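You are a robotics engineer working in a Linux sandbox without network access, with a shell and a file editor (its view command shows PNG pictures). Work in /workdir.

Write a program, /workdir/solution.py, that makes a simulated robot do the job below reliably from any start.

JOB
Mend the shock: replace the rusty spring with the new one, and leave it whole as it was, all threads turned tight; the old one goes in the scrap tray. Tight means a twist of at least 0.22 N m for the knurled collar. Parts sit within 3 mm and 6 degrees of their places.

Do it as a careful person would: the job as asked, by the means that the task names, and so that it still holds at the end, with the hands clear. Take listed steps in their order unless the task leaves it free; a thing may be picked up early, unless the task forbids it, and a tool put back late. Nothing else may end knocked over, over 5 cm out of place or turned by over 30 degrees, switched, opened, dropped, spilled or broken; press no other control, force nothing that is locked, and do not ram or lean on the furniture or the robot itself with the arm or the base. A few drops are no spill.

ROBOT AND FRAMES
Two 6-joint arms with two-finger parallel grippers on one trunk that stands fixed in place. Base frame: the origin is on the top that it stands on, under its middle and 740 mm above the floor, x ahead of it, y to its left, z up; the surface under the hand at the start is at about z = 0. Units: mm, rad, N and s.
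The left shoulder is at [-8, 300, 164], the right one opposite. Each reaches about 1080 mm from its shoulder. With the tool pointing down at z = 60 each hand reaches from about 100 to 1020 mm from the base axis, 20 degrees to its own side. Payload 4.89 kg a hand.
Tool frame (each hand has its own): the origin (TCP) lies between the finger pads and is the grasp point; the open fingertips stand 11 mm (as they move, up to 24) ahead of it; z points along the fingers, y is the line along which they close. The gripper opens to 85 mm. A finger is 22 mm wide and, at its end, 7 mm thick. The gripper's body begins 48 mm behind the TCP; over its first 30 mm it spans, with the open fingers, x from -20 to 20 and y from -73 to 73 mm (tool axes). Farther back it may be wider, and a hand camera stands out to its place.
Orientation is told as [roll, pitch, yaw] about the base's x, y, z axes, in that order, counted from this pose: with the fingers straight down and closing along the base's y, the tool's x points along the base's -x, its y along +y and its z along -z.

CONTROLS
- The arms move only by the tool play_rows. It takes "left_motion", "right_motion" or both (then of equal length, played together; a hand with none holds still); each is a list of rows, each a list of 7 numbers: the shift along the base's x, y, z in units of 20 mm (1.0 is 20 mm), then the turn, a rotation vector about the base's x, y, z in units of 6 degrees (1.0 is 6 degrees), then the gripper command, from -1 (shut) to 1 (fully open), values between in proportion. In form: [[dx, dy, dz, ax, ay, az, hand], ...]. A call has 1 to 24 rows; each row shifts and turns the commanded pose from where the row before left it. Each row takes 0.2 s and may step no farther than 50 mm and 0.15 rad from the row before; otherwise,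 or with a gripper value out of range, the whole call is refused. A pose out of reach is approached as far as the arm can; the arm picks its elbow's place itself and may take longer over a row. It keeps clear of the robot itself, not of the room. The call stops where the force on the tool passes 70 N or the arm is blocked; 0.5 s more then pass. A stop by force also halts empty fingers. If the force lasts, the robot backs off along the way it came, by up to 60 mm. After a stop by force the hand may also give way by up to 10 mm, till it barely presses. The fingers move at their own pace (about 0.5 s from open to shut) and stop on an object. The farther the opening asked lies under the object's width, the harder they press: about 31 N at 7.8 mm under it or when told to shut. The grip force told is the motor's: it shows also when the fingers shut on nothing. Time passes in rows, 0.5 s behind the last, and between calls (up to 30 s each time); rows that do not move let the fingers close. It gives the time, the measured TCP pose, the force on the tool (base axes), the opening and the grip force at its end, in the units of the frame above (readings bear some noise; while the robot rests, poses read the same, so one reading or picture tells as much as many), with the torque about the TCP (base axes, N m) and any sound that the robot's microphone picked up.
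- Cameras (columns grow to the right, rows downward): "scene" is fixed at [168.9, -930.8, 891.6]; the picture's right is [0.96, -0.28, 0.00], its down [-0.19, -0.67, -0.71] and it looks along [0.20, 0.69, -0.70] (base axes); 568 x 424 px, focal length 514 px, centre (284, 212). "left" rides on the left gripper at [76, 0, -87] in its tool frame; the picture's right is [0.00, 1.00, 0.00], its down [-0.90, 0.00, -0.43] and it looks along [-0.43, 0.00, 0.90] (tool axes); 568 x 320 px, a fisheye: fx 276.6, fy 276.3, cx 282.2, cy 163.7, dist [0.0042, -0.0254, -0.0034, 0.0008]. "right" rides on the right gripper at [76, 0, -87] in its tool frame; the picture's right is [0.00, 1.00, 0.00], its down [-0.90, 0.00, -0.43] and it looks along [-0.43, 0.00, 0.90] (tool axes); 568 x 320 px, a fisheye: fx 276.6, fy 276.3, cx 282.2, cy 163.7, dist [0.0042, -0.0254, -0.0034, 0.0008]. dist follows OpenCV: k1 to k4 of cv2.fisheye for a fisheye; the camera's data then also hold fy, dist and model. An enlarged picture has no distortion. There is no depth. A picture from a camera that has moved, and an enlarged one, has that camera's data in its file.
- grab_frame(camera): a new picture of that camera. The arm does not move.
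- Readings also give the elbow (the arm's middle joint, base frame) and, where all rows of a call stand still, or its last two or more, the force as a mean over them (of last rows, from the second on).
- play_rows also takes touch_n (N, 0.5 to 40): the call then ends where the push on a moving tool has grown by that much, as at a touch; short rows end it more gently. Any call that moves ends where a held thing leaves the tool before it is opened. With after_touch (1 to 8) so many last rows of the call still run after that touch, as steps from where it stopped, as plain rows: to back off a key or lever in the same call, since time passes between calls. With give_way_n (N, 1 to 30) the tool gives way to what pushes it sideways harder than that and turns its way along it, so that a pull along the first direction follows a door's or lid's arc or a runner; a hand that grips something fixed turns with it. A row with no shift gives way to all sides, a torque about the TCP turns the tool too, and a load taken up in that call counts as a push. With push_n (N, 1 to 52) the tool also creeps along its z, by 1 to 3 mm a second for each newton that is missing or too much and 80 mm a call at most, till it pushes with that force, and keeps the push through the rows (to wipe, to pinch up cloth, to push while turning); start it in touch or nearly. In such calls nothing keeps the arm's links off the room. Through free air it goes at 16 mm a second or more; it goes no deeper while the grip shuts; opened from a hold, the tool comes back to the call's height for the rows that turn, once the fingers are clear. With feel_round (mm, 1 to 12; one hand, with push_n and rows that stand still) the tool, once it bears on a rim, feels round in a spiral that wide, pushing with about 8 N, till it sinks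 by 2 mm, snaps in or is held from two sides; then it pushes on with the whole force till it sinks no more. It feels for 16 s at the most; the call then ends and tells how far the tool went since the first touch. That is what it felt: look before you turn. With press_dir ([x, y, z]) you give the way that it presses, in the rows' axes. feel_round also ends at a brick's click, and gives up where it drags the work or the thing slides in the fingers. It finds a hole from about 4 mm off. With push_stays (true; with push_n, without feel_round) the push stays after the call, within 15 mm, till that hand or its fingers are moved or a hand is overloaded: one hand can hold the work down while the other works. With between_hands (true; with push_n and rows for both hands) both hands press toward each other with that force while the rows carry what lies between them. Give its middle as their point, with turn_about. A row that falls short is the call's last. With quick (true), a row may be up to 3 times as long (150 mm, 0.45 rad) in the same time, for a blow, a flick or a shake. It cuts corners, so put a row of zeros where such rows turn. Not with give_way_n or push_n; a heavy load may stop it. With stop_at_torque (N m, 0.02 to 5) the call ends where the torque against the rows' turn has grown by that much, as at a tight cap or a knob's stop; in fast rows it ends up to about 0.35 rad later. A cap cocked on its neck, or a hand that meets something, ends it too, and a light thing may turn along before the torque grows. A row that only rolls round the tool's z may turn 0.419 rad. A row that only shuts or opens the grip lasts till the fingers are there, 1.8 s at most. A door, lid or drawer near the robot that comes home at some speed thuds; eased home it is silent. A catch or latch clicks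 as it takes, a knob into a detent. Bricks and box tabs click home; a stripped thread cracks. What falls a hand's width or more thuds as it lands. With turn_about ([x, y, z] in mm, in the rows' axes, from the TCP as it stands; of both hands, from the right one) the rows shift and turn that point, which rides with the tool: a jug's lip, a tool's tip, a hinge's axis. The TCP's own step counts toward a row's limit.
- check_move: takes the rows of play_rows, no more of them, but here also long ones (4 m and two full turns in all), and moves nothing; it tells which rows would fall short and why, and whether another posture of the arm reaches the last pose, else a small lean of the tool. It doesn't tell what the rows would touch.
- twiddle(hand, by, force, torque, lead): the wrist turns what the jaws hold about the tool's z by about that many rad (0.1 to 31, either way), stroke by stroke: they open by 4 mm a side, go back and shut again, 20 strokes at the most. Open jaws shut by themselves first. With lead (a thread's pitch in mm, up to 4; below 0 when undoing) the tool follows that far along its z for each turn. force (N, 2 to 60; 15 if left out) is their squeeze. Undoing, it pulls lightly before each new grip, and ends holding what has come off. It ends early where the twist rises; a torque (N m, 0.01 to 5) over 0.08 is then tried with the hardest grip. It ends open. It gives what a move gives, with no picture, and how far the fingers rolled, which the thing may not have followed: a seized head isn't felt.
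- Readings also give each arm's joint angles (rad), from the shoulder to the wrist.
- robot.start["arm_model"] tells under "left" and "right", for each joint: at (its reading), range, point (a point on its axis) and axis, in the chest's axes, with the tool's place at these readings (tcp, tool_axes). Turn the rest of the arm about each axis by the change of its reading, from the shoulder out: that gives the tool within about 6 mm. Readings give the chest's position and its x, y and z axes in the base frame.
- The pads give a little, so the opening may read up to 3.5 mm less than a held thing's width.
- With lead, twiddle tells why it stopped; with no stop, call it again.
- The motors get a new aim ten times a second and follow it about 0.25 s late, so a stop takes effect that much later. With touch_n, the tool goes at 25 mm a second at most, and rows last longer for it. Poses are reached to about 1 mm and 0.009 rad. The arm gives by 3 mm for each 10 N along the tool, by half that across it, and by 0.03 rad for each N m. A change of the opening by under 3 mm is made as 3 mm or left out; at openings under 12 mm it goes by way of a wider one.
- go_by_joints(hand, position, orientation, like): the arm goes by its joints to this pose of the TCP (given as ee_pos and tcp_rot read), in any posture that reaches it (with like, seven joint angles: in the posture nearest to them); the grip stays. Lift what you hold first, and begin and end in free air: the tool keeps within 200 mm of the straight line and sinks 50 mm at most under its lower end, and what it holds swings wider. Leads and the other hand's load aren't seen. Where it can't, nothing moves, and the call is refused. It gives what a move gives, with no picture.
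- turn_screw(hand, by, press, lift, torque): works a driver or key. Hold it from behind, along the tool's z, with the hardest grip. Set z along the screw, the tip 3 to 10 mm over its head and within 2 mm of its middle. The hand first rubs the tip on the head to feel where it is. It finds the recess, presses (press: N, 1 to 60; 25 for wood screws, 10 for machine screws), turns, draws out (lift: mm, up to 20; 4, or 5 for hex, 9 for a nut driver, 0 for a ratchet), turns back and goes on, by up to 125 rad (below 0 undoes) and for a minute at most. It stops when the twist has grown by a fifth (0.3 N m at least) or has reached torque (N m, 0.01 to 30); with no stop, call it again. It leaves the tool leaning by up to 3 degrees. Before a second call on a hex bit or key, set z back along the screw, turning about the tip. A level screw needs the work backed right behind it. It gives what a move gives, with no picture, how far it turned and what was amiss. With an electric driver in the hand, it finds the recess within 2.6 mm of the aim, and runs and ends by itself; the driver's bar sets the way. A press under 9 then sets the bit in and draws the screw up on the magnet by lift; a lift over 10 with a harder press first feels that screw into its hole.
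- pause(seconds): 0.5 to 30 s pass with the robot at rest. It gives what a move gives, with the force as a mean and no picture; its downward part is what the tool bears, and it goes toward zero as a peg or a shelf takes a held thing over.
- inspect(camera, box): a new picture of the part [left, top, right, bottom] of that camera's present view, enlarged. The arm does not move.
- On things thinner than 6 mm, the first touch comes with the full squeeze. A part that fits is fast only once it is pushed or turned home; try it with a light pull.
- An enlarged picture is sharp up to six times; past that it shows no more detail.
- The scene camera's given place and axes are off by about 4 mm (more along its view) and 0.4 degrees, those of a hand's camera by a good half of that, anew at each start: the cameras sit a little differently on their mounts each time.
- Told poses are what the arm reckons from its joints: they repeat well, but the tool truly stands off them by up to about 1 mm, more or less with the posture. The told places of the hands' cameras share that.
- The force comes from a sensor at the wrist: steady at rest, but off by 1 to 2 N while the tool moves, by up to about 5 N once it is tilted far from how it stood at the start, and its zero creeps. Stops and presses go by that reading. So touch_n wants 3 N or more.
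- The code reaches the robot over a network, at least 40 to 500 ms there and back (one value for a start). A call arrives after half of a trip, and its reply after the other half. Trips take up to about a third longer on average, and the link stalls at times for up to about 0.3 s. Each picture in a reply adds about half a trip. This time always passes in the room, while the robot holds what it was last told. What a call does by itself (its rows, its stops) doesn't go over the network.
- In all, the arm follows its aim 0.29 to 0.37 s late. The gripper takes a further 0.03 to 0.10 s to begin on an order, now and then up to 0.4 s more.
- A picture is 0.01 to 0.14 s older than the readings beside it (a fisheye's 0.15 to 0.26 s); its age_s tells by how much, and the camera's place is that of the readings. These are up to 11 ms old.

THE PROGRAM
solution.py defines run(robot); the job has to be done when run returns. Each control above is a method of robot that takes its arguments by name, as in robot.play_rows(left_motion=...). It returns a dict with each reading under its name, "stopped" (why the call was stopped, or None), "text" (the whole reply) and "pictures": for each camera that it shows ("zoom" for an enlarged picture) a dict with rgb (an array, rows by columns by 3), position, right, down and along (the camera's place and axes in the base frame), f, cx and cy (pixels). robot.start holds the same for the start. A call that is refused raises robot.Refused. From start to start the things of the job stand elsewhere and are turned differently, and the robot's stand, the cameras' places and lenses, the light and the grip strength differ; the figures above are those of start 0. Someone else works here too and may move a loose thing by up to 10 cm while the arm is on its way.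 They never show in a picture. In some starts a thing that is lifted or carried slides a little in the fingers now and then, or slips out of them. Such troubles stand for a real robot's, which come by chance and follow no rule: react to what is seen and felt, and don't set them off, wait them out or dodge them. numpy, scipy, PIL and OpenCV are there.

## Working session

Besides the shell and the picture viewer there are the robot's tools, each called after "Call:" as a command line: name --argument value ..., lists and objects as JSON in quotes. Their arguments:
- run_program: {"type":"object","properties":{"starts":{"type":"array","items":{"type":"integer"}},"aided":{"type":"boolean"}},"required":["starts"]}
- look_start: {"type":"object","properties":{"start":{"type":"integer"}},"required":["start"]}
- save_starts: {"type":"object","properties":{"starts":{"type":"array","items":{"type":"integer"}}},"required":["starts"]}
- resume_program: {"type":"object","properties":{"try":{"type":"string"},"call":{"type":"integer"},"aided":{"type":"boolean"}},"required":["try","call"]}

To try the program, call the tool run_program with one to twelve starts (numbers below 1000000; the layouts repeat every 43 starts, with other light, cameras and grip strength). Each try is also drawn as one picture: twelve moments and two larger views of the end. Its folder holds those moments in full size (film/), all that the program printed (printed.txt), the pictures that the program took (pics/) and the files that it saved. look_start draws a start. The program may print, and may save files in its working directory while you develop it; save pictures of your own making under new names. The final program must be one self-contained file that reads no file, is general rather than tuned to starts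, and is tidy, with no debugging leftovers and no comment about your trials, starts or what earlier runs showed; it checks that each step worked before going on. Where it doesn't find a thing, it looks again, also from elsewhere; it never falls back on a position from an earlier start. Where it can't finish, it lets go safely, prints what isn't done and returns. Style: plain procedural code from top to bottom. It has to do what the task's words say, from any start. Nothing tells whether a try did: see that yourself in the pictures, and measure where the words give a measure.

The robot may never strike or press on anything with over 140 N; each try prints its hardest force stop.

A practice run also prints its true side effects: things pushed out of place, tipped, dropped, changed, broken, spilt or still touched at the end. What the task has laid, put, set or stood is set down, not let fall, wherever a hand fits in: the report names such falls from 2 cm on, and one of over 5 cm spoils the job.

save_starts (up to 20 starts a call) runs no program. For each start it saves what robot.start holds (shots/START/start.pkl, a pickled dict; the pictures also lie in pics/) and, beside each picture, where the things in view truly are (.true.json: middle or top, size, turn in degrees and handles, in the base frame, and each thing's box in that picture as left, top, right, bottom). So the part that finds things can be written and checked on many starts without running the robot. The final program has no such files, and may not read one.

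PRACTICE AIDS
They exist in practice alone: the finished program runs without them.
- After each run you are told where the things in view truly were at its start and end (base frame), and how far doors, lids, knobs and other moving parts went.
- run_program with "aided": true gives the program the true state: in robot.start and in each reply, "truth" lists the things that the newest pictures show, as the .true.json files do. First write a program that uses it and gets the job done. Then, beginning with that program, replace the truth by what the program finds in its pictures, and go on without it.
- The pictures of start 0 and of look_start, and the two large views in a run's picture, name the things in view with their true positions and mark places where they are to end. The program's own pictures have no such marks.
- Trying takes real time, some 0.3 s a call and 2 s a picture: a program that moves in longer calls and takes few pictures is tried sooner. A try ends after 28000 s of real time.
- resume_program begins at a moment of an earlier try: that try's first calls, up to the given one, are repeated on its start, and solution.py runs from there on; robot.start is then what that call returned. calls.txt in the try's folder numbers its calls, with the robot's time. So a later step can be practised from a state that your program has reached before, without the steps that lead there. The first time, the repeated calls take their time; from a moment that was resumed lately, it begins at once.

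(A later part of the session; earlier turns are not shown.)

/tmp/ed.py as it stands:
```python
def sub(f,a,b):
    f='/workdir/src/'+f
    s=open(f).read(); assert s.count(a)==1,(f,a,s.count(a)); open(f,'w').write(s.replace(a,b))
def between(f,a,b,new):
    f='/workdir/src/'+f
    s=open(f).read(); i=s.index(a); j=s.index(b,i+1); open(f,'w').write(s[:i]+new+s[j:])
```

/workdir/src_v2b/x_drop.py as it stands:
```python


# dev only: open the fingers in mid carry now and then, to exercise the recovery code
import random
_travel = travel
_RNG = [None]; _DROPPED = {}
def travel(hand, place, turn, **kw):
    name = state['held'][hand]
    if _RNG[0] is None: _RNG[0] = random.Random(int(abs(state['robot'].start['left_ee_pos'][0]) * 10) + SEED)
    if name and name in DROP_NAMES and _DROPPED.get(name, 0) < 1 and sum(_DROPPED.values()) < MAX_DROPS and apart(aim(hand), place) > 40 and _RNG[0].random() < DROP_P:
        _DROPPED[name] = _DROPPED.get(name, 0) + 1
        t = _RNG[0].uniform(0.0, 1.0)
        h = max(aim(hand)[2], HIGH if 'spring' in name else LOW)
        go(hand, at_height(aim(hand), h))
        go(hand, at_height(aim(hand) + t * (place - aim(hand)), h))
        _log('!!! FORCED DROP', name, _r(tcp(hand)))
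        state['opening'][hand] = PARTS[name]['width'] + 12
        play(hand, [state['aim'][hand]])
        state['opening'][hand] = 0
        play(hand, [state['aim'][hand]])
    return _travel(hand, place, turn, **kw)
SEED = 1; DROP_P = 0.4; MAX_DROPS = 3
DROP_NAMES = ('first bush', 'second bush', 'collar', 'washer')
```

```bash
cd /workdir && sed -n 1,320p src/d_steps.py
```

```text
# ---------------------------------------------------------------- holding and setting down

def over_shock(hand):
    return apart(tcp(hand), state['shock']) < 12


def reach_down(hand, place, turn, opening, depth):
    """Bring the open fingers down round a thing, feeling for a touch over the last stretch."""
    above = place + depth * Z
    if apart(aim(hand), place) > 25 or aim(hand)[2] > above[2] + 100:
        state['opening'][hand] = opening
    travel(hand, above + 25 * Z, turn)
    if abs(jaw_gap(hand) - opening) > 3:
        jaws(hand, opening)
    settle(hand, above, turn)
    if go(hand, place, step=2.0, touch_n=5):
        if tcp(hand)[2] > place[2] + 6:
            raise Trouble('the fingers met something on their way down')
        place = at_height(place, tcp(hand)[2] + 2)
    settle(hand, place, turn)


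def grip(hand, name):
    jaws(hand, 0)
    if abs(jaw_gap(hand) - PARTS[name]['width']) > 3.5:
        raise Trouble(f'the fingers missed the {name}')


def note_hold(hand, name, middle, attitude):
    """Note that the hand holds the part, which has this pose."""
    turn = tool_axes(hand)
    offset, attitude = (middle - tcp(hand)) @ turn, turn.T @ attitude
    state['held'][hand], state['lies'][name] = name, None
    state['in hand'] = offset if abs(attitude[1, 2]) > 0.7 else offset * [1, 0, 1], attitude


def held_pose(hand):
    offset, attitude = state['in hand']
    return tcp(hand) + tool_axes(hand) @ offset, tool_axes(hand) @ attitude


def check_hold(hand):
    """See how the part sits in the fingers now; it may have slid or swung. False if it is not seen."""
    name, (middle, attitude) = state['held'][hand], held_pose(hand)
    shape, (across, between, along) = PARTS[name]['shape'], tool_axes(hand).T
    pivot = tcp(hand) + 16 * along
    pic = close_view(hand, (pivot + middle) / 2, {'bush': 26, 'spring': 50}.get(shape, 38))
    best = refine(pic, shape, middle, attitude, [across, between, along], [between], 2.0)
    if best[2] < 0.7:
        others = {'bush': [np.eye(3), DOWN], 'spring': [rotation(a * Z) for a in all_round(6)]}.get(shape, [np.eye(3)])
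        poses = [(pivot + swing @ (middle - pivot), swing @ attitude @ other)
                 for a in np.radians(np.arange(-36, 37, 6)) for swing in [rotation(a * between)] for other in others]
        for place, turn in search(pic, shape, poses, lattice(across, along, 12, 1.5), 1.5)[:5]:
            spins = [between] + [turn[:, 2]] * (shape == 'spring')
            fit = refine(pic, shape, place, turn, [across, between, along], spins, 2.0)
            if fit[2] > best[2] + 0.07:
                best = fit
    if best[2] > 0.38:
        note_hold(hand, name, *best[:2])
    return best[2] > 0.38


def resting_pitch(name):
    """The pitch of the hand at which the held part is the right way up: a bush lies, the others stand."""
    x, y, z = state['in hand'][1][:, 2]
    return 0.0 if abs(y) > 0.7 else wrap(2 * (np.arctan2(z, x) if name in BUSHES else -np.arctan2(x, z))) / 2


def leave(hand):
    """Note that the held part now rests where it is."""
    name = state['held'][hand]
    state['lies'][name], state['held'][hand] = held_pose(hand), None
    state['last seen'][name] = state['lies'][name][0]
    state['fallen'].discard(name)


def release(hand):
    opening = PARTS[state['held'][hand]]['opening']
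    leave(hand)
    jaws(hand, opening)
    go(hand, aim(hand) + 45 * Z, step=20)


def lower_until_touch(hand, expected):
    """Lower the hand until what it holds, or else a fingertip, bears on something; slowly near the expected height."""
    if not go(hand, at_height(aim(hand), expected + 6), step=2.5, touch_n=4):
        go(hand, at_height(aim(hand), min(expected - 14, 15)), step=1.0, touch_n=4)


def set_down(hand, spots, floor=0.0, tipped=False):
    """Set the held part on one of the spots: the right way up, or tipped if asked or if the hand cannot right it."""
    name = state['held'][hand]
    part, spring = PARTS[name], PARTS[name]['shape'] == 'spring'
    for _ in range(1 + spring):
        check_hold(hand)
        wanted, height = resting_pitch(name), floor + part['on_bench']
        if tipped or abs(wanted) > 1.3:
            wanted, height = wanted - np.sign(wanted) * np.pi / 2, floor + part['width'] / 2
        pitch = np.clip(wanted, -1.05 if spring else -0.62, 1.1)
        options = [(at_height(spot, height) - turn @ state['in hand'][0], turn, cost)
                   for spot, cost in spots for turn in [facing(yaw, pitch) for yaw in all_round()]]
        _, place, turn = clearest([hand], name, options, part['opening'])
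        travel(hand, place + 38 * Z, turn)
        spots = [(place + turn @ state['in hand'][0], 0.0)]
    lower_until_touch(hand, place[2])
    if tcp(hand)[2] > place[2] + 12 + 25 * abs(wanted - pitch):
        state['bare'][apart(BENCH, place) < 40] = 0
        raise Trouble(f'the {name} met something on its way down')
    release(hand)


def lay_aside(hand):
    set_down(hand, free_spots(state['held'][hand]))


def draw_off(hand):
    """Take the held part up and clear; a bush that is in the eye comes out sideways first."""
    name, middle = state['held'][hand], held_pose(hand)[0]
    if name in BUSHES and np.linalg.norm(middle - state['shock']) < 30:
        go(hand, aim(hand) + bush_way(name) * (BUSH_OFFSET + 20 - (middle - state['shock']) @ bush_way(name)), step=3)
    go(hand, aim(hand) + 12 * Z, step=4)
    go(hand, at_height(aim(hand), max(aim(hand)[2], HIGH if PARTS[name]['shape'] == 'spring' else LOW)), step=15)


def make_safe():
    """After a step has failed: set down what a hand holds, open the jaws and take the hands up."""
    for hand in sorted(state['at work']):
        for tries_left in range(4, -1, -1):
            try:
                if state['held'][hand] and tries_left:
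                    draw_off(hand)
                    lay_aside(hand)
                elif state['held'][hand]:
                    lower_until_touch(hand, min(aim(hand)[2] - 6, 110))
                    release(hand)
                elif jaw_gap(hand) > 8 and state['opening'][hand] == 0:
                    jaws(hand, min(jaw_gap(hand) + 16, 85))
                go(hand, at_height(aim(hand), max(aim(hand)[2], LOW)), step=20)
                break
            except Trouble as trouble:
                print(f'While making safe: {trouble}.')
                state['failed'].append(state['chosen'])


# ---------------------------------------------------------------- taking parts from the bench

def grasps(name, middle, attitude):
    """The poses (place, turn, cost) in which the part can be taken.

    One that is the wrong way up is taken aslant, to be righted, or else straight, to be moved to where there is room.
    """
    part, axis, options = PARTS[name], attitude[:, 2], []
    if not right_way_up(name, attitude):
        for yaw in all_round() if name in BUSHES else bearing(axis) + all_round(2):
            for pitch in {'bush': [0.96], 'spring': [-0.55, 0, 0.55, 0.8, 1.05]}.get(part['shape'], [-0.55, 0, 1.0]):
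                turn = facing(yaw, pitch)
                if part['shape'] == 'spring':
                    place = middle + 20 * axis * np.sign(pitch * axis @ level(yaw)) - 12 * turn[:, 2]
                elif name in BUSHES:
                    place = middle + 14 * level(yaw) + (18 if axis[2] > 0 else 12.3) * Z
                else:
                    place = middle - turn @ [np.sign(pitch) * 6, 0, 18]
                options.append((place, turn, 10 * abs(pitch - 0.8) + 35 * (pitch == 0)))
        return options
    tip = fingertip_reach(part['width'])
    for index, yaw in enumerate(bearing(axis) + all_round(4) if name in BUSHES else all_round()):
        endwise = name in BUSHES and index % 2
        target = middle + (2.8 if endwise else -5.5) * axis * (name in BUSHES) + (part['ahead'] - tip) * Z
        for pitch in (0.0, 0.3, -0.3, 0.55, -0.55):
            turn = facing(yaw, pitch)
            place = target - turn @ [-7 * np.sign(pitch), 0, tip] + 4 * abs(np.sin(pitch)) * Z
            cost = 20 * endwise if name in BUSHES else 60 * abs(turn[:, 1] @ axis)
            cost += 12 + 15 * abs(pitch) if pitch else 0
            if name == 'new spring':
                cost += 12 * (abs(wrist_roll(MAIN, state['shock'], facing(spring_yaw(turn.T @ attitude)))) > 2.6)
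            options.append((place, turn, cost))
    return options


def spring_yaw(attitude):
    """The yaw at which a spring that has this attitude in the hand is turned as the old one was."""
    return state['wire end'] - bearing(DOWN @ attitude[:, 0])


def take_from_bench(name, suits=lambda turn: True):
    part, (middle, attitude) = PARTS[name], where(name)
    options = [option for option in grasps(name, middle, attitude) if suits(option[1])]
    hand, place, turn = clearest(SIDE, name, options, part['opening'])
    take_turn(hand)
    state['opening'][hand] = part['opening']
    travel(hand, place + 55 * Z, turn, feel=crowding(hand, name, place + 55 * Z, turn, part['opening']) > 6)
    pic = close_view(hand, middle, {'bush': 26, 'spring': 60}.get(part['shape'], 40))
    seen, _, share = refine(pic, part['shape'], middle, attitude, [X, Y], [], 4.0)
    if share < 0.3:
        raise Trouble(f'the {name} is no longer where it was')
    shift = (seen - middle) * (share > 0.6)
    reach_down(hand, place + shift, turn, part['opening'], 24)
    grip(hand, name)
    note_hold(hand, name, middle + shift, attitude)
    outward = at_height(middle - state['shock'], 0)
    go(hand, aim(hand) + 12 * Z + unit(outward) * max(35 + part['width'] / 2 - np.linalg.norm(outward), 0), step=4)
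    go(hand, aim(hand) + 45 * Z, step=15)
    return hand


def wedged(name):
    """Whether the part is a spring that lies too close to something for the fingers to get round it."""
    part, (middle, attitude) = PARTS[name], where(name)
    return part['shape'] == 'spring' and abs(attitude[2, 2]) < 0.15 and all(
        crowding(hand, name, place, turn, part['opening']) > 28
        for hand in SIDE for place, turn, _ in grasps(name, middle, attitude))


def roll_clear(name):
    """Press the shut fingertips on a lying spring and roll it a little way toward open room, or else the shock."""
    middle, attitude = where(name)
    across, along = unit(np.cross(attitude[:, 2], Z)), np.outer([-25, 0, 25], attitude[:, 2])
    way = max((across, -across), key=lambda way: min(room_at(middle + along + 32 * way, name).mean(), 15)
              - 0.05 * apart(middle + 32 * way, state['shock']))
    touch = middle + PARTS[name]['width'] / 2 * Z - 9 * way
    options = [(touch - fingertip_reach(0) * turn[:, 2] - 11 * bool(lean) * way, turn, 20 * lean)
               for side in (1, -1) for lean in (0, 0.3, 0.55) for turn in [facing(bearing(side * way), side * lean)]]
    hand, place, turn = clearest(SIDE, name, options, 0)
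    take_turn(hand)
    state['opening'][hand] = 0
    travel(hand, place + 60 * Z, turn)
    settle(hand, place + 25 * Z, turn)
    if go(hand, place - 10 * Z, step=1.0, touch_n=4):
        go(hand, aim(hand) + 56 * way, step=4)
    go(hand, aim(hand) + 45 * Z, step=15)


def turn_over(name):
    """Turn a ring over on the bench: tip it onto its edge, then take it from what was its underside."""
    find(name)
    hand = take_from_bench(name, lambda turn: turn[2, 0] < -0.5)
    set_down(hand, free_spots(name), tipped=True)
    top = level(yaw_of(tool_axes(hand)))
    find(name)
    lay_aside(take_from_bench(name, lambda turn: turn[:, 2] @ top > 0.3))


# ---------------------------------------------------------------- taking parts from the shock

def seated(name):
    place, turn = where(name)
    middle, attitude = seat(name)
    return (np.linalg.norm(place - middle) < (6 if PARTS[name]['shape'] == 'spring' else 3.5)
            and abs(turn[:, 2] @ attitude[:, 2]) > 0.95)


def wind_back(height, roll):
    """With open jaws round the collar at this height, bring the wrist to this roll."""
    collar = PARTS['collar']
    place = at_height(state['shock'], height + collar['ahead'])
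    turn = facing(middle_yaw(MAIN, place) + roll)
    if over_shock(MAIN) and aim(MAIN)[2] < place[2] + 10:
        jaws(MAIN, collar['opening'])
        spin(MAIN, swing_to(MAIN, place, turn))
        settle(MAIN, place, turn)
    else:
        reach_down(MAIN, place, turn, collar['opening'], 14)


def comes_away():
    """Try a light pull on what the jaws hold. If it stays, the hand goes back."""
    place, before = aim(MAIN), tcp(MAIN)[2]
    go(MAIN, place + 4 * Z, step=2)
    if tcp(MAIN)[2] > before + 2.2:
        return True
    go(MAIN, place)
    return False


def unscrew_collar(height):
    """Turn the collar up its thread, stroke by stroke, until it comes away in the fingers."""
    top = PARTS['collar']['on_shock'] + THREAD_ANGLE * THREAD_LEAD + 0.4
    for _ in range(14):
        wind_back(height, -2.7)
        grip(MAIN, 'collar')
        spin(MAIN, 5.4, 5.4 * THREAD_LEAD)
        height = min(height + 5.4 * THREAD_LEAD, top)
        if height > top - 2.2 and comes_away():
            note_hold(MAIN, 'collar', tcp(MAIN) - PARTS['collar']['ahead'] * Z, np.eye(3))
            return
    raise Trouble('the collar does not come off')


def take_from_shock(name):
    part, (middle, attitude) = PARTS[name], where(name)
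    take_turn(MAIN)
    if seated(name):
        middle = seat(name)[0]
    axis = attitude[:, 2] * np.sign(attitude[2, 2])
    cocked = name not in BUSHES and axis[2] < 0.99
    if name == 'collar' and middle[2] < 179 and not cocked:
        unscrew_collar(middle[2])
    else:
        place, yaw = middle + part['ahead'] * Z, state['shock yaw']
        if name in BUSHES:
            place, yaw = place + 5.8 * bush_way(name), bearing(-bush_way(name))
        if cocked:
            place, yaw = middle + (part['ahead'] - 18) * axis + 18 * Z, bearing(axis)
        if abs(wrist_roll(MAIN, place, facing(yaw))) > 2.85:
            yaw += np.pi
        reach_down(MAIN, place, facing(yaw), part['opening'], 24 if name in BUSHES else 16)
        grip(MAIN, name)
        note_hold(MAIN, name, middle, attitude)
        if cocked and name in RINGS:
            go(MAIN, at_height(state['shock'], place[2] + 8), step=2)
    draw_off(MAIN)
    return MAIN


def take(name):
    """Take the part from wherever it is. Gives the hand that holds it."""
    if state['lies'][name] is None or not on_shock(where(name)[0]):
        find(name)
```

```bash
cd /workdir && sed -n 321,620p src/d_steps.py; cat src/x_drop.py; cat src/z_dev.py; cat build.sh
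```

```text
    if on_shock(where(name)[0]):
        return take_from_shock(name)
    for _ in range(7):
        if depth_in(state['tray'][1], where(name)[0]) > -40:
            find_tray()
        if not wedged(name):
            break
        roll_clear(name)
        forget(name)
    return take_from_bench(name)


def pick_up(name):
    """Get the part into the left hand with the fingers straight down, by way of a free spot if need be."""
    for _ in range(4):
        hand = take(name)
        if hand == MAIN and abs(resting_pitch(name)) < 0.15 and abs(state['in hand'][1][1, 2]) < 0.15:
            return
        lay_aside(hand)
    raise Trouble(f'the {name} could not be taken the right way up')


# ---------------------------------------------------------------- the steps: taking the shock apart

def make_room(_):
    stand_by(MAIN, 400)
    take_turn(MAIN)


def find_shock_and_tray(_):
    survey()
    state['tray'] = tray_in(state['views'])
    if state['tray'] is None:
        raise Trouble('the scrap tray was not found')
    if not any(measure_shock(guess) for guess in shock_guesses()):
        raise Trouble('the shock was not found')
    for name in PARTS.keys() - {'new spring'}:
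        state['lies'][name], state['last seen'][name] = seat(name), seat(name)[0]
    state['last seen']['new spring'] = next(iter(colour_guesses('new spring')), HIGH * Z)
    map_bench()


def remove(name):
    if on_shock(where(name)[0]):
        lay_aside(take(name))


def note_wire_end(name):
    pose = look_on_shock(name)
    if pose is not None:
        state['lies'][name], state['wire end'] = (seat(name)[0], pose[1]), bearing(pose[1][:, 0])


def in_tray(name):
    """Whether the part stands or lies on the floor of the tray."""
    place, turn = where(name)
    if on_shock(place):
        return False
    find_tray()
    return (depth_in(state['tray'][1], place) > 16 and place[2] < (60 if upright(turn) else 36)
            and not 0.15 < abs(turn[2, 2]) < 0.97)


def stand_in_tray(name):
    pick_up(name)
    set_down(MAIN, [(find_tray(), 0.0)], TRAY_FLOOR)
    state['lies'][name] = look_for(name, state['last seen'][name], 22) or state['lies'][name]
    if not in_tray(name):
        raise Trouble(f'the {name} is not in the tray')


def scrap(name):
    if not in_tray(name):
        stand_in_tray(name)


def check_tray(name):
    """Look once more; if the part has only fallen into the tray, set it down there properly."""
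    forget(name)
    if name in state['fallen'] or not in_tray(name):
        stand_in_tray(name)


# ---------------------------------------------------------------- the steps: putting the shock together

def carrying_pose(middle, yaw):
    """The tool pose at this yaw that puts the held part's middle here, the right way up."""
    pitch = resting_pitch(state['held'][MAIN])
    turn = facing(yaw, pitch if abs(pitch) > 0.025 else 0.0)
    return middle - turn @ state['in hand'][0], turn


def bring(name, middle, yaw, pitch, slide):
    """Carry the held part here, and see that it has not swung or slid in the fingers by more than this."""
    travel(MAIN, *carrying_pose(middle, yaw))
    if not check_hold(MAIN):
        raise Trouble(f'the {name} is not seen in the fingers')
    if abs(resting_pitch(name)) > pitch or not slide[0] < state['in hand'][0][2] - PARTS[name]['ahead'] < slide[1]:
        raise Trouble(f'the {name} has shifted too far in the fingers')


def slide_on(name, yaw, height):
    """Lower the held ring or spring over the shock's body till its middle rests at this height; True if so."""
    above = at_height(state['shock'], 216 + PARTS[name]['on_bench'])
    bring(name, above, yaw, 0.15, (-7, 2 if name == 'new spring' else 7))
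    settle(MAIN, *carrying_pose(above, yaw))
    end = aim(MAIN)[2] - above[2] + height
    for _ in range(8):
        free = force(MAIN)
        touched = aim(MAIN)[2] > end + 6 and go(MAIN, at_height(aim(MAIN), end + 5), step=3.0, touch_n=5)
        if not (touched or go(MAIN, at_height(aim(MAIN), end - 5), step=1.0, touch_n=4)):
            return False
        if tcp(MAIN)[2] < end + 2.5:
            return True
        go(MAIN, aim(MAIN) - 2 * Z, rest=2)
        go(MAIN, aim(MAIN) + 4 * Z + 0.8 * unit((force(MAIN) - free) * [1, 1, 0]))
    raise Trouble(f'the {name} catches on its way down')


def check_seat(name):
    """The part was felt to reach its place; see that it has stayed there."""
    state['lies'][name] = look_on_shock(name) or seat(name)
    if not seated(name):
        raise Trouble(f'the {name} is not on its seat')


def fit_loose_part(name):
    if seated(name):
        return
    pick_up(name)
    yaw = spring_yaw(state['in hand'][1]) if name == 'new spring' else state['shock yaw']
    roll = np.clip(wrist_roll(MAIN, state['shock'], facing(yaw)), -2.9, 2.9)
    if not slide_on(name, middle_yaw(MAIN, state['shock']) + roll, PARTS[name]['on_shock']):
        raise Trouble(f'the {name} met no seat')
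    release(MAIN)
    check_seat(name)


def screw_stroke(angle, sink, rate):
    """Turn the collar down its thread. Gives the angle turned, and whether the twist rose."""
    before = wrist_roll(MAIN, *state['aim'][MAIN])
    stopped = spin(MAIN, -angle, -sink, rate, stop_at_torque=0.2)
    return before - wrist_roll(MAIN, *state['aim'][MAIN]), stopped


def screw_on_collar(name):
    home = PARTS[name]['on_shock']
    pick_up(name)
    if not slide_on(name, middle_yaw(MAIN, state['shock']) + 2.7, home + THREAD_ANGLE * THREAD_LEAD):
        make_safe()
        turn_over(name)
        raise Trouble('the collar met no thread, so it has been turned over')
    leave(MAIN)
    go(MAIN, aim(MAIN) - 1.2 * Z)
    turned, _ = screw_stroke(5.4, 5.4 * THREAD_LEAD, 0.3)
    if comes_away():
        note_hold(MAIN, name, *held_pose(MAIN))
        raise Trouble('the collar did not catch the thread')
    for _ in range(11):
        left = max(THREAD_ANGLE - turned, 0)
        wind_back(home + left * THREAD_LEAD + 0.3, 2.7)
        grip(MAIN, name)
        angle = min(5.4, left - 1.5) if left > 3.5 else 5.4
        more, stopped = screw_stroke(angle, min(angle, left) * THREAD_LEAD, 0.4 if left > 3.5 else 0.1)
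        turned += more
        if stopped and turned > THREAD_ANGLE - 5:
            break
    else:
        raise Trouble('the collar does not run down to the washer')
    for torque in (TIGHT_TORQUE, TIGHT_TORQUE, 0.8 * TIGHT_TORQUE):
        wind_back(home + 0.3, 1.0)
        reply = command('twiddle', hand=MAIN, by=2.0, force=30, torque=torque, lead=1.5)
        state['aim'][MAIN], state['opening'][MAIN] = (tcp(MAIN), tool_axes(MAIN)), jaw_gap(MAIN)
        if 'rose to the torque asked' in reply['text']:
            go(MAIN, at_height(state['shock'], LOW), facing(yaw_of(tool_axes(MAIN))), step=20)
            check_seat(name)
            return
    raise Trouble('the collar does not come tight')


def push_bush_in(name):
    if seated(name):
        return
    pick_up(name)
    home, out = seat(name)[0], bush_way(name)
    yaw = bearing(out * np.sign(state['in hand'][1][0, 2]))
    bring(name, home + 14 * out + 45 * Z, yaw, 0.25, (-8, 5))
    place, turn = carrying_pose(home, yaw)
    if (turn @ state['in hand'][1][:, 2]) @ out > -0.95 or not 1.5 < (place + 17 * turn[:, 2] - home) @ out < 14:
        raise Trouble(f'the {name} has shifted too far in the fingers')
    go(MAIN, place + 14 * out + 45 * Z, turn)
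    go(MAIN, place + 14 * out, step=15)
    for aside, up in ((0, -0.7), (0, -2.1), (0, 0.7), (1.5, -0.7), (-1.5, -0.7), (0, -3.4), (0, 2.1)):
        target = place + aside * np.cross(Z, out) + up * Z
        settle(MAIN, target + 9 * out, turn)
        go(MAIN, target - 4 * out, step=1.0, touch_n=11)
        if (tcp(MAIN) - target) @ out < 2.8:
            go(MAIN, aim(MAIN) - 3.5 * out, step=1.0)
            go(MAIN, aim(MAIN) + out * max((tcp(MAIN) - aim(MAIN)) @ out, 0))
            release(MAIN)
            check_seat(name)
            return
        go(MAIN, target + 9 * out, step=3)
    raise Trouble(f'the {name} does not go into the eye')


def squeeze_bushes_home(_):
    """Pinch both bushes end to end; their width together tells whether they are home."""
    for name in BUSHES:
        push_bush_in(name)
    place = state['shock'] + 14 * Z
    turn = min((facing(state['shock yaw'] + a) for a in (0, np.pi)), key=lambda t: abs(wrist_roll(MAIN, place, t)))
    reach_down(take_turn(MAIN), place, turn, 64, 22)
    jaws(MAIN, 0)
    if jaw_gap(MAIN) > BUSHES_WIDTH + 0.4:
        for side in (1, -1, 0):
            go(MAIN, place + 3 * side * bush_way(BUSHES[0]), step=1.5)
    width = jaw_gap(MAIN)
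    jaws(MAIN, 64)
    popped = 'pop' in state['reply']['text']
    go(MAIN, at_height(place, LOW), step=20)
    if popped or abs(width - BUSHES_WIDTH) > 0.7:
        for name in BUSHES:
            forget(name)
        raise Trouble(f'the bushes are not home: they measure {width:.1f} mm end to end')


def clear_hands(_):
    stand_by(take_turn(MAIN), 300)


# ---------------------------------------------------------------- the job

STEPS = [
    ('make room for the left arm', make_room, None),
    ('find the shock and the scrap tray', find_shock_and_tray, None),
    ('find the new spring', find, 'new spring'),
    ('pull out the first bush', remove, 'first bush'),
    ('pull out the second bush', remove, 'second bush'),
    ('take off the collar', remove, 'collar'),
    ('lift off the washer', remove, 'washer'),
    ('see how the rusty spring is turned', note_wire_end, 'rusty spring'),
    ('put the rusty spring in the scrap tray', scrap, 'rusty spring'),
    ('fit the new spring', fit_loose_part, 'new spring'),
    ('fit the washer', fit_loose_part, 'washer'),
    ('screw the collar tight', screw_on_collar, 'collar'),
    ('push in the first bush', push_bush_in, 'first bush'),
    ('push in the second bush', push_bush_in, 'second bush'),
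    ('squeeze the bushes home', squeeze_bushes_home, None),
    ('see that the rusty spring is still in the tray', check_tray, 'rusty spring'),
]


def begin(robot):
    start = robot.start
    chest, chest_axes = np.array(start['chest position']), np.array(start['chest axes'])
    state.update({'robot': robot, 'reply': start, 'aim': {}, 'opening': {}, 'held': {}, 'foot': {}, 'mount': {},
                  'lens': {}, 'lies': dict.fromkeys(PARTS), 'last seen': {}, 'at work': set(SIDE), 'wire end': 0.0,
                  'surveys': 0, 'sweeps': 0, 'fallen': set(), 'failed': [], 'chosen': (MAIN, np.zeros(3), DOWN),
                  'open': np.full(BENCH.shape[:2], 500.0)})
    for hand in SIDE:
        state['aim'][hand] = (tcp(hand), tool_axes(hand))
        state['opening'][hand], state['held'][hand], state['mount'][hand] = 85, None, np.zeros(3)
        state['foot'][hand] = chest + np.array(start['arm_model'][hand]['point'][0]) @ chest_axes
        pic, turn = picture(hand, start['pictures'][hand]), tool_axes(hand)
        state['lens'][hand] = dict(pic, eye=(pic['eye'] - tcp(hand)) @ turn, axes=pic['axes'] @ turn)


def attempt(title, step, name):
    """Do a step. After a failure the hands let go safely, the part is looked for anew and the step begins again."""
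    for _ in range(6):
        try:
            step(name)
            return True
        except Trouble as trouble:
            print(f'Trying to {title}: {trouble}.')
            state['failed'].append(state['chosen'])
            if name:
                forget(name)
            make_safe()
    return False


def run(robot):
    begin(robot)
    for number, (title, step, name) in enumerate(STEPS):
        if not attempt(title, step, name):
            print('Not done: ' + '; '.join(entry[0] for entry in STEPS[number:]) + '.')
            break
    else:
        print('The shock is mended and the rusty spring is in the scrap tray.')
    attempt('take the hands clear', clear_hands, None)


# dev only: open the fingers in mid carry now and then, to exercise the recovery code
import random
_play = play
_RNG = [None]; _LEFT = {}; _DROPS = [0]; _SEEN = set()
def play(hand, poses, rest=0, **options):
    name = state['held'][hand]
    if _RNG[0] is None: _RNG[0] = random.Random(int(abs(state['robot'].start['left_ee_pos'][0]) * 10) + SEED)
    key = (name, _TITLE[0])
    if name and key not in _SEEN:
        _SEEN.add(key)
        if _DROPS[0] < MAX_DROPS and _RNG[0].random() < DROP_P.get(name, 0):
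            _LEFT[key] = _RNG[0].uniform(20, 620 if 'spring' in name else 380)
    if name and key in _LEFT and not options and state['opening'][hand] == 0 and not any(f.name in ('screw_stroke', 'comes_away') for f in traceback.extract_stack()):
        last = aim(hand)
        for i, (p, t) in enumerate(poses):
            _LEFT[key] -= np.linalg.norm(p - last); last = p
            if TRIGGER(name, p, _LEFT[key]):
                del _LEFT[key]; _DROPS[0] += 1
                if i: _play(hand, poses[:i])
                _log('!!! FORCED DROP', name, _r(tcp(hand)))
                state['opening'][hand] = PARTS[name]['width'] + 10
                _play(hand, poses[i:i + 3], rest=1)
                state['opening'][hand] = 0
                _play(hand, [state['aim'][hand]])
                poses = poses[i + 3:] or poses[-1:]
                break
    return _play(hand, poses, rest, **options)
_TITLE = ['']; _attempt2 = attempt
def attempt(title, step, name):
    _TITLE[0] = title
    return _attempt2(title, step, name)
SEED = 1; MAX_DROPS = 2
DROP_P = {'rusty spring': 1, 'new spring': 1}
def TRIGGER(name, p, left):
    if name == 'new spring': return apart(p, state['shock']) < 14 and p[2] > 300
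    return apart(p, state['tray'][0]) < 45


# ======================= development logging (not part of the final program)
import sys, pickle, time, traceback, builtins, copy
_LOG = open('log.txt', 'w')
def _log(*a):
    _LOG.write(' '.join(str(x) for x in a) + '\n'); _LOG.flush()
def print(*a):
    _log('PRINT', *a); builtins.print(*a)
def _r(v, n=1): return np.round(np.asarray(v, float), n).tolist()
_N = [0]; _TRUTH = [None]
class _Proxy:
    def __init__(s, robot): s._r = robot; s.start = robot.start; s.Refused = robot.Refused
    def __getattr__(s, name):
        f = getattr(s._r, name)
        def g(**kw):
            r = f(**kw); _N[0] += 1
            if r.get('truth') and r.get('pictures'): _TRUTH[0] = r['truth']
            if name in ('inspect', 'grab_frame'):
                _log('  #%d' % _N[0], name, kw.get('camera'))
            else:
                h = kw.get('hand') or ('left' if 'left_motion' in kw else 'right')
                ex = ' | '.join(l for l in r['text'].split('\n') if not l.startswith(('t:', 'left_', 'right_', 'chest', 'right joints', 'left joints', 'stops so far')))
                ex = ex.replace('the force on the tool changed by as much as was asked; the commanded pose now lies on the row\'s line, as far along as the tool got', 'TOUCH')
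                _log('  #%d' % _N[0], r['t'], h[0], r[h + '_ee_pos'], r[h + '_tcp_rot'], 'F', r[h + '_wrist_force'], 'Tz', r[h + '_wrist_torque'][2], 'w', r[h + '_grip_width'], r[h + '_finger_force'], ex[:300])
            return r
        return g
def _true(name):
    key = {'collar': 'knurled collar', 'washer': 'nylon washer', 'first bush': 'eye bush', 'second bush': 'eye bush', 'shock': 'knurled collar'}.get(name, name)
    return [(t['centre'], t['yaw'], t['tilt']) for t in (_TRUTH[0] or []) if t['name'] == key]
def _pose(p, t): return '%s ax %s ph %d' % (_r(p), _r(t[:, 2], 3), np.degrees(bearing(t[:, 0])))
def _wrap(name, after):
    f = globals()[name]
    def g(*a, **k):
        t0 = time.process_time(); out = f(*a, **k)
        if name == 'fit_resting' and sys._getframe(1).f_code.co_name != 'look_for': return out
        try: _log('*', name, after(out, *a, **k), 'cpu %.1f' % (time.process_time() - t0))
        except Exception: _log('*', name, 'logfail', traceback.format_exc())
        return out
    globals()[name] = g
_SH = []
_refine = refine
def refine(*a, **k):
    out = _refine(*a, **k); _SH.append(round(out[2], 2))
    if sys._getframe(1).f_code.co_name == 'take_from_bench': _log('* precheck', _r(out[0] - a[2]), _sh())
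    return out
def _sh():
    s = list(_SH)[-8:]; _SH.clear(); return s
_wrap('fit_shock', lambda o, *a: '%s %.2f %s' % (_pose(o[0], o[1]), o[2], _sh()))
_wrap('measure_shock', lambda o, *a: '%s shock %s yaw %.3f mount %s true %s' % (o, _r(state.get('shock', [0]), 2), state.get('shock yaw', 9), _r(state['mount'][MAIN], 2), _true('shock')))
_wrap('fit_resting', lambda o, pic, name, *a: sys._getframe(2).f_code.co_name + ' ' + '%s %s %.2f %s true %s' % (name, _pose(o[0], o[1]), o[2], _sh(), _true(name)))
_wrap('look_on_shock', lambda o, name, *a: '%s %s %s true %s' % (name, o and _pose(*o), _sh(), _true(name)))
_wrap('look_for_perched', lambda o, name, *a: '%s %s %s true %s' % (name, o and _pose(*o), _sh(), _true(name)))
_wrap('check_hold', lambda o, h: '%s inhand %s world %s %s true %s' % (state['held'][h], _pose(*state['in hand']), _r(tcp(h) + tool_axes(h) @ state['in hand'][0]), _sh(), _true(state['held'][h])))
_wrap('tray_in', lambda o, v: '%s true %s' % (o is not None and _r(o[0]), _true('scrap tray')))
_wrap('shock_guesses', lambda o: _r(o))
_wrap('colour_guesses', lambda o, n: '%s %s' % (n, _r(o)))
_wrap('clearest', lambda o, hands, n, opts, opening, target=None: '%s %s %s yaw %d pitch %.2f crowd %.0f from %s' % (n, o[0], _r(o[1]), np.degrees(yaw_of(o[2])), np.arcsin(o[2][2, 0]), crowding(o[0], n, o[1], o[2], opening, target), sys._getframe(2).f_code.co_name))
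_wrap('patch_guesses', lambda o, pic, n, p: '%s patch %s -> %s true %s' % (n, _r(p), [(_r(f[0], 0), round(f[1][2, 2], 1), round(f[2], 2)) for f in o], _true(n)))
def _dump_maps(o):
    pickle.dump({k: state[k] for k in ('bare', 'open', 'shock', 'tray', 'foot')}, open('maps.pkl', 'wb')); return ''
_wrap('map_bench', _dump_maps)
_close_view = close_view
def close_view(hand, target, half):
    pic = _close_view(hand, target, half)
    f = sys._getframe(1)
    loc = {k: v for k, v in f.f_locals.items() if isinstance(v, (str, int, float, np.ndarray))}
    rec = dict(caller=f.f_code.co_name, locals=loc, hand=hand, tcp=tcp(hand), axes=tool_axes(hand), truth=_TRUTH[0], gap=jaw_gap(hand),
               pic=dict(pic, rgb=cv2.imencode('.png', pic['rgb'].astype(np.uint8))[1]),
               state={k: copy.deepcopy(state.get(k)) for k in ('shock', 'shock yaw', 'wire end', 'in hand', 'held', 'lies', 'tray', 'foot', 'mount')})
    pickle.dump(rec, open('view_%04d.pkl' % _N[0], 'wb'))
    return pic
_go = go
def go(hand, place, turn=None, **k):
    if apart(aim(hand), place) > 30 and min(aim(hand)[2], place[2]) < 250: _log('!!! LOW MOVE', _r(aim(hand)), _r(place), ''.join(traceback.format_stack(limit=4)))
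    return _go(hand, place, turn, **k)
_attempt = attempt
def attempt(title, step, arguments):
    _log('STEP', title, 'call', _N[0], 't', state['reply']['t'])
    if DEV_SAVE:
        pickle.dump({k: v for k, v in state.items() if k not in ('robot', 'views', 'reply')}, open('state_%d.pkl' % _N[0], 'wb'))
    return _attempt(title, step, arguments)
_run = run
DEV_SAVE = False
def run(robot):
    try: _run(_Proxy(robot))
    except Exception:
        _log(traceback.format_exc()); raise
#!/bin/bash
cd /workdir
if [ "$1" = final ]; then cat src/a_head.py src/b_vision.py src/c_find.py src/d_steps.py > solution.py
else cat src/a_head.py src/b_vision.py src/c_find.py src/d_steps.py src/z_dev.py $2 > solution.py; fi
python3 -c "import ast;ast.parse(open('solution.py').read())" && wc -l solution.py
```

```bash
cd /workdir && cat lg.sh; cat sv.py; cat vt.py; cat /tmp/b.py; ls /tmp/ed.py
```

```text
#!/bin/bash
# lg.sh RUNDIR [from-pattern] [to-pattern] [width]: compact log
grep -v '^  #' $1/log.txt | sed -n "/${2:-STEP}/,\$p" | sed "1!{/${3:-NEVER}/q}" | grep -v 'clearest.*look_for' | sed 's/np.float64//g; s/(the readings are from.*//; s/\[0\.[0-9]*, [0-9., ]*\] true/true/; s/ cpu [0-9.]*$//; s/\.0\([],)]\)/\1/g; s/first bush/b1/g; s/second bush/b2/g; s/fit_resting look_for/fit/; s/, /,/g' | cut -c1-${4:-160}
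# sv.py RUN FROM TO [max] : sheet of recorded views
exec(open('vt.py').read())
run,a,b=sys.argv[1],int(sys.argv[2]),int(sys.argv[3]); mx=int(sys.argv[4]) if len(sys.argv)>4 else 12
ims=[];labs=[]
for f in sorted(glob.glob(run+'/view_*.pkl')):
    n=int(f[-8:-4])
    if a<=n<=b:
        r=rec(f); ims.append(r['pic']['rgb']); labs.append(f[-8:-4]+' '+r['caller'])
sheet(ims[:mx],cols=4,w=380,labels=labs)
import pickle, glob, sys
exec(open('src/a_head.py').read()+open('src/b_vision.py').read()+open('src/c_find.py').read()+open('src/d_steps.py').read())
import json
from PIL import Image
state['mount']={'left':np.zeros(3),'right':np.zeros(3)}
def load(f,hand='left'):
    d=json.load(open(f.replace('.png','.json'))); d['rgb']=np.array(Image.open(f).convert('RGB')); return picture(hand,d)
def rec(f):
    r=pickle.load(open(f,'rb')); r['pic']['rgb']=cv2.imdecode(r['pic']['rgb'],1).astype(np.float32); r['file']=f; return r
def draw(pic,shape,place,turn,im=None,col=(0,255,0)):
    im=pic['rgb'].astype(np.uint8).copy() if im is None else im
    for u in outline(pic,shape,place,turn)[1]: cv2.circle(im,(int(u[0]*8),int(u[1]*8)),8,col,-1,cv2.LINE_AA,3)
    return im
def sheet(ims,out='/tmp/m.png',cols=4,w=400,labels=None):
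    T=[]
    for i,im in enumerate(ims):
        t=cv2.resize(np.ascontiguousarray(np.asarray(im).astype(np.uint8)[::-1,::-1]),(w,w),interpolation=cv2.INTER_AREA)
        if labels: cv2.putText(t,labels[i],(2,12),0,0.42,(0,255,0),1,cv2.LINE_AA)
        T.append(t)
    while len(T)%cols: T.append(np.zeros_like(T[0]))
    Image.fromarray(np.vstack([np.hstack(T[i:i+cols]) for i in range(0,len(T),cols)])).save(out)
exec(open('vt.py').read())
for run,name,f in (('runs/027_start18','rusty spring','0172'),('runs/027_start19','rusty spring','0167'),('runs/027_start22','rusty spring','0175'),('runs/027_start16','rusty spring','0169'),('runs/027_start20','new spring','0313'),('runs/025_start12','new spring',None)):
    r=rec(run+'/view_%s.pkl'%f if f else sorted(glob.glob(run+'/view_*'))[-1])
    state.update(pickle.load(open(run+'/maps.pkl','rb'))); state.update(r['state']);  state['failed']=[]
    tr={t['name']:t for t in r['truth']}
    if 'scrap tray' in tr:
        d=at_height(np.array(tr['scrap tray']['centre'])-state['tray'][0],0); state['tray']=(state['tray'][0]+d,state['tray'][1]+d)
    mid=np.array(tr[name]['centre']); att=on_side(level(np.radians(tr[name]['yaw']+90)))
    for k in range(5):
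        state['lies'][name]=mid,att
        w=wedged(name)
        best=min((crowding(h,name,p,t,68),h,round(np.arcsin(t[2,0]),2)) for h in SIDE for p,t,_ in grasps(name,mid,att))
        print(run,mid.round(),w,best)
        if not w: break
        across, along = unit(np.cross(att[:, 2], Z)), np.outer([-25, 0, 25], att[:, 2])
        way = max((across, -across), key=lambda way: room_at(mid + along + 32 * way, name).mean())
        touch = mid + 24.4 * Z - 9 * way
        options = [(touch - fingertip_reach(0) * turn[:, 2] - 11 * bool(lean) * way, turn, 20 * lean)
               for side in (1, -1) for lean in (0, 0.3, 0.55) for turn in [facing(bearing(side * way), side * lean)]]
        print('   way',way.round(2),[round(crowding(h,name,p,t,0),0) for h in SIDE for p,t,_ in options])
        mid=mid+22*way
/tmp/ed.py
```

```bash
cd /workdir && for s in 17 19 20 22; do echo "=== $s"; grep -v '^  #' runs/029_start$s/log.txt | grep -n -E 'PRINT|FORCED|STEP' | cut -c1-170 | tail -32; done
```

```text
=== 17
1:STEP make room for the left arm call 0 t 0.0
2:STEP find the shock and the scrap tray call 3 t 8.8
13:STEP find the new spring call 26 t 33.9
16:STEP pull out the first bush call 30 t 43.2
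19:STEP pull out the second bush call 47 t 75.5
22:STEP take off the collar call 63 t 109.9
25:STEP lift off the washer call 122 t 237.2
28:STEP see how the rusty spring is turned call 138 t 265.4
30:STEP put the rusty spring in the scrap tray call 141 t 268.9
31:!!! FORCED DROP rusty spring [408.9, 161.4, 345.1]
32:PRINT Trying to put the rusty spring in the scrap tray: the rusty spring slipped out of the fingers.
57:STEP fit the new spring call 229 t 412.2
62:!!! FORCED DROP new spring [364.5, -57.8, 344.6]
63:PRINT Trying to fit the new spring: the new spring slipped out of the fingers.
73:PRINT Trying to fit the new spring: there is no room to work with the new spring.
78:PRINT Trying to fit the new spring: there is no room to work with the new spring.
83:PRINT Trying to fit the new spring: there is no room to work with the new spring.
88:PRINT Trying to fit the new spring: there is no room to work with the new spring.
93:PRINT Trying to fit the new spring: there is no room to work with the new spring.
94:PRINT Not done: fit the new spring; fit the washer; screw the collar tight; push in the first bush; push in the second bush; squeeze the bushes home; see that the rust
95:STEP take the hands clear call 313 t 539.4
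=== 19
1:STEP make room for the left arm call 0 t 0.0
2:STEP find the shock and the scrap tray call 3 t 9.8
13:STEP find the new spring call 26 t 34.3
16:STEP pull out the first bush call 29 t 41.1
19:STEP pull out the second bush call 45 t 71.6
22:STEP take off the collar call 62 t 106.7
25:STEP lift off the washer call 121 t 233.0
28:STEP see how the rusty spring is turned call 137 t 261.8
30:STEP put the rusty spring in the scrap tray call 140 t 265.8
31:!!! FORCED DROP rusty spring [408.0, 60.4, 344.7]
32:PRINT Trying to put the rusty spring in the scrap tray: the rusty spring slipped out of the fingers.
39:STEP fit the new spring call 171 t 313.3
44:!!! FORCED DROP new spring [330.1, -156.9, 344.4]
45:PRINT Trying to fit the new spring: the new spring slipped out of the fingers.
68:STEP fit the washer call 283 t 501.6
75:STEP screw the collar tight call 311 t 545.4
82:STEP push in the first bush call 382 t 691.5
99:PRINT Trying to push in the first bush: there is no room to work with the first bush.
109:PRINT Trying to push in the first bush: there is no room to work with the first bush.
119:PRINT Trying to push in the first bush: there is no room to work with the first bush.
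129:PRINT Trying to push in the first bush: there is no room to work with the first bush.
139:PRINT Trying to push in the first bush: there is no room to work with the first bush.
149:PRINT Trying to push in the first bush: there is no room to work with the first bush.
150:PRINT Not done: push in the first bush; push in the second bush; squeeze the bushes home; see that the rusty spring is still in the tray.
151:STEP take the hands clear call 528 t 957.8
=== 20
1:STEP make room for the left arm call 0 t 0.0
2:STEP find the shock and the scrap tray call 3 t 8.6
13:STEP find the new spring call 26 t 34.1
16:STEP pull out the first bush call 30 t 42.9
19:STEP pull out the second bush call 47 t 76.4
22:STEP take off the collar call 63 t 110.8
25:STEP lift off the washer call 121 t 235.7
28:STEP see how the rusty spring is turned call 138 t 266.4
30:STEP put the rusty spring in the scrap tray call 141 t 270.1
31:!!! FORCED DROP rusty spring [410.1, 159.5, 345.4]
32:PRINT Trying to put the rusty spring in the scrap tray: the rusty spring slipped out of the fingers.
39:STEP fit the new spring call 172 t 322.1
44:!!! FORCED DROP new spring [361.5, -69.2, 344.7]
45:PRINT Trying to fit the new spring: the new spring slipped out of the fingers.
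65:PRINT Trying to fit the new spring: the new spring slipped out of the fingers.
74:PRINT Trying to fit the new spring: the left hand fell short of its aim.
80:PRINT Trying to fit the new spring: the left hand fell short of its aim.
95:PRINT Trying to fit the new spring: the new spring slipped out of the fingers.
115:STEP fit the washer call 426 t 791.8
122:STEP screw the collar tight call 455 t 836.2
129:STEP push in the first bush call 528 t 986.4
136:STEP push in the second bush call 556 t 1026.8
143:STEP squeeze the bushes home call 585 t 1071.0
144:STEP see that the rusty spring is still in the tray call 595 t 1090.0
238:PRINT Trying to see that the rusty spring is still in the tray: there is no room to work with the rusty spring.
332:PRINT Trying to see that the rusty spring is still in the tray: there is no room to work with the rusty spring.
426:PRINT Trying to see that the rusty spring is still in the tray: there is no room to work with the rusty spring.
520:PRINT Trying to see that the rusty spring is still in the tray: there is no room to work with the rusty spring.
614:PRINT Trying to see that the rusty spring is still in the tray: there is no room to work with the rusty spring.
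708:PRINT Trying to see that the rusty spring is still in the tray: there is no room to work with the rusty spring.
709:PRINT Not done: see that the rusty spring is still in the tray.
710:STEP take the hands clear call 1232 t 2317.8
=== 22
1:STEP make room for the left arm call 0 t 0.0
2:STEP find the shock and the scrap tray call 3 t 9.9
13:STEP find the new spring call 26 t 35.8
16:STEP pull out the first bush call 31 t 47.4
19:STEP pull out the second bush call 48 t 80.9
22:STEP take off the collar call 66 t 118.1
25:STEP lift off the washer call 123 t 245.0
28:STEP see how the rusty spring is turned call 140 t 276.3
30:STEP put the rusty spring in the scrap tray call 143 t 280.7
31:!!! FORCED DROP rusty spring [412.3, 58.5, 345.2]
32:PRINT Trying to put the rusty spring in the scrap tray: the rusty spring slipped out of the fingers.
39:STEP fit the new spring call 174 t 329.1
52:!!! FORCED DROP new spring [344.0, -130.8, 344.8]
53:PRINT Trying to fit the new spring: the new spring slipped out of the fingers.
75:STEP fit the washer call 319 t 590.6
82:STEP screw the collar tight call 348 t 636.8
89:STEP push in the first bush call 419 t 789.8
126:PRINT Trying to push in the first bush: there is no room to work with the first bush.
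131:PRINT Trying to push in the first bush: there is no room to work with the first bush.
136:PRINT Trying to push in the first bush: there is no room to work with the first bush.
141:PRINT Trying to push in the first bush: there is no room to work with the first bush.
146:PRINT Trying to push in the first bush: there is no room to work with the first bush.
155:PRINT Trying to push in the first bush: there is no room to work with the first bush.
156:PRINT Not done: push in the first bush; push in the second bush; squeeze the bushes home; see that the rusty spring is still in the tray.
157:STEP take the hands clear call 542 t 1171.5
```

```bash
cd /workdir && ./lg.sh runs/029_start17 'FORCED DROP new' 'no room' 230; echo; ./lg.sh runs/029_start19 'STEP push in the first' 'no room' 230 | tail -14; echo; ./lg.sh runs/029_start22 'STEP push in the first' 'no room' 200 | tail -8; echo;  ./lg.sh runs/029_start20 'STEP see that' 'no room' 200 | head -30
```

```text
!!! FORCED DROP new spring [364.5,-57.8,344.6]
PRINT Trying to fit the new spring: the new spring slipped out of the fingers.
* look_for_perched new spring None [] true [([597,-60,24],-97,90)]
* look_on_shock new spring None true [([597,-60,24],-97,90)]
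* colour_guesses new spring [[572,-56,0],[632,-64,0],[692,-200,0]]
* fit new spring [595.9,-58.4,25.2] ax [0.992,-0.127,-0.002] ph -97 0.74 true [([597,-60,24],-97,90)]
* fit new spring [596.4,-58.7,25.4] ax [-0.992,0.127,0.002] ph 82 0.76 true [([597,-60,24],-97,90)]
* fit new spring [595.9,-58.6,25.7] ax [-0.992,0.128,0.002] ph 82 0.80 true [([597,-60,24],-97,90)]
PRINT Trying to fit the new spring: there is no room to work with the new spring.

STEP push in the b1 call 382 t 691.5
* fit b1 [282.5,-18.5,9.3] ax [-0.863,0.505,0] ph 149 0.12 true [([357,178,11],42,180),([221,-67,10],30,90)]
* patch_guesses b1 patch [295.4,-8.3,0] -> [] true [([357,178,11],42,180),([221,-67,10],30,90)]
* patch_guesses b1 patch [295.4,-178.3,0] -> [([314,-139,17],(0.2),0.63)] true [([357,178,11],42,180),([221,-67,10],30,90)]
* fit b1 [314,-139,16.7] ax [0,0,1] ph 0 0.00 true [([357,178,11],42,180),([221,-67,10],30,90)]
* patch_guesses b1 patch [125.4,-8.3,0] -> [] true [([357,178,11],42,180),([221,-67,10],30,90)]
* patch_guesses b1 patch [465.4,-8.3,0] -> [] true [([357,178,11],42,180),([221,-67,10],30,90)]
* patch_guesses b1 patch [295.4,161.7,0] -> [([355,181,8],(1),0.72),([358,199,12],(0.4),0.56)] true [([357,178,11],42,180),([221,-67,10],30,90)]
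* fit b1 [355.9,179.3,7.5] ax [0,0,1] ph 0 0.84 true [([357,178,11],42,180),([221,-67,10],30,90)]
* fit b1 [354,178.1,13.2] ax [0,0,-1] ph 180 0.85 true [([357,178,11],42,180),([221,-67,10],30,90)]
* fit b1 [355.9,179.3,7.5] ax [0,0,1] ph 0 0.84 true [([357,178,11],42,180),([221,-67,10],30,90)]
* tray_in [432,134,0] true [([432,132,18],-91,0)]
PRINT Trying to push in the b1: there is no room to work with the b1.

* patch_guesses b1 patch [470.2,-348.5,0] -> [] true [([756,411,9],166,90),([207,-116,10],-150,90)]
* patch_guesses b1 patch [130.2,331.5,0] -> [] true [([756,411,9],166,90),([207,-116,10],-150,90)]
* patch_guesses b1 patch [470.2,331.5,0] -> [] true [([756,411,9],166,90),([207,-116,10],-150,90)]
* patch_guesses b1 patch [640.2,-348.5,0] -> [([703,-452,16],(0.2),0.68),([707,-421,10],(-0.2),0.53),([664,-353,9],(-0.2),0.53)] true [([756,411,9],166,90),([207,-116,10],-150,90)]
* patch_guesses b1 patch [640.2,331.5,0] -> [([757,407,9],(0),0.5)] true [([756,411,9],166,90),([207,-116,10],-150,90)]
* fit b1 [756,407.2,9.3] ax [0.265,0.964,0] ph 74 0.93 true [([756,411,9],166,90),([207,-116,10],-150,90)]
* fit b1 [756.2,407.5,9.3] ax [0.261,0.965,0] ph 74 0.78 true [([756,411,9],166,90),([207,-116,10],-150,90)]
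PRINT Trying to push in the b1: there is no room to work with the b1.

STEP see that the rusty spring is still in the tray call 595 t 1090.0
* fit rusty spring [389.5,243.4,30] ax [0.006,1,-0.003] ph 0 0.82 true [([390,243,28],180,90)]
* tray_in [428,230,0] true [([426,231,18],-90,0)]
* clearest rusty spring left [380.5,243.4,78.8] yaw 0 pitch 0.00 crowd 1 from roll_clear
!!! LOW MOVE [380.5,243.4,77] [436.5,243.1,77]   File "solution.py",line 1430,in pick_up
    hand = take(name)
  File "solution.py",line 1422,in take
    roll_clear(name)
  File "solution.py",line 1325,in roll_clear
    go(hand,aim(hand) + 56 * way,step=4)
  File "solution.py",line 1781,in go
    if apart(aim(hand),place) > 30 and min(aim(hand)[2],place[2]) < 250: _log('!!! LOW MOVE',_r(aim(hand)),_r(place),''.join(traceback.format_stack(limit=4)))

* fit rusty spring [397.3,243,29.7] ax [0.005,1,-0.005] ph 0 0.84 true [([398,243,28],180,90)]
* tray_in [428,230,0] true [([426,231,18],-90,0)]
* clearest rusty spring left [388.3,243.1,78.5] yaw 0 pitch 0.00 crowd 1 from roll_clear
!!! LOW MOVE [388.3,243.1,76] [444.3,242.8,76]   File "solution.py",line 1430,in pick_up
    hand = take(name)
  File "solution.py",line 1422,in take
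    roll_clear(name)
  File "solution.py",line 1325,in roll_clear
    go(hand,aim(hand) + 56 * way,step=4)
  File "solution.py",line 1781,in go
    if apart(aim(hand),place) > 30 and min(aim(hand)[2],place[2]) < 250: _log('!!! LOW MOVE',_r(aim(hand)),_r(place),''.join(traceback.format_stack(limit=4)))

* fit rusty spring [397.7,243,29.6] ax [-0.005,-1,0.004] ph 179 0.85 true [([398,243,28],180,90)]
* tray_in [428,230,0] true [([426,231,18],-90,0)]
* clearest rusty spring left [388.7,243,78.4] yaw 0 pitch 0.00 crowd 1 from roll_clear
!!! LOW MOVE [388.7,243,76.1] [444.7,242.7,76.1]   File "solution.py",line 1430,in pick_up
    hand = take(name)
```

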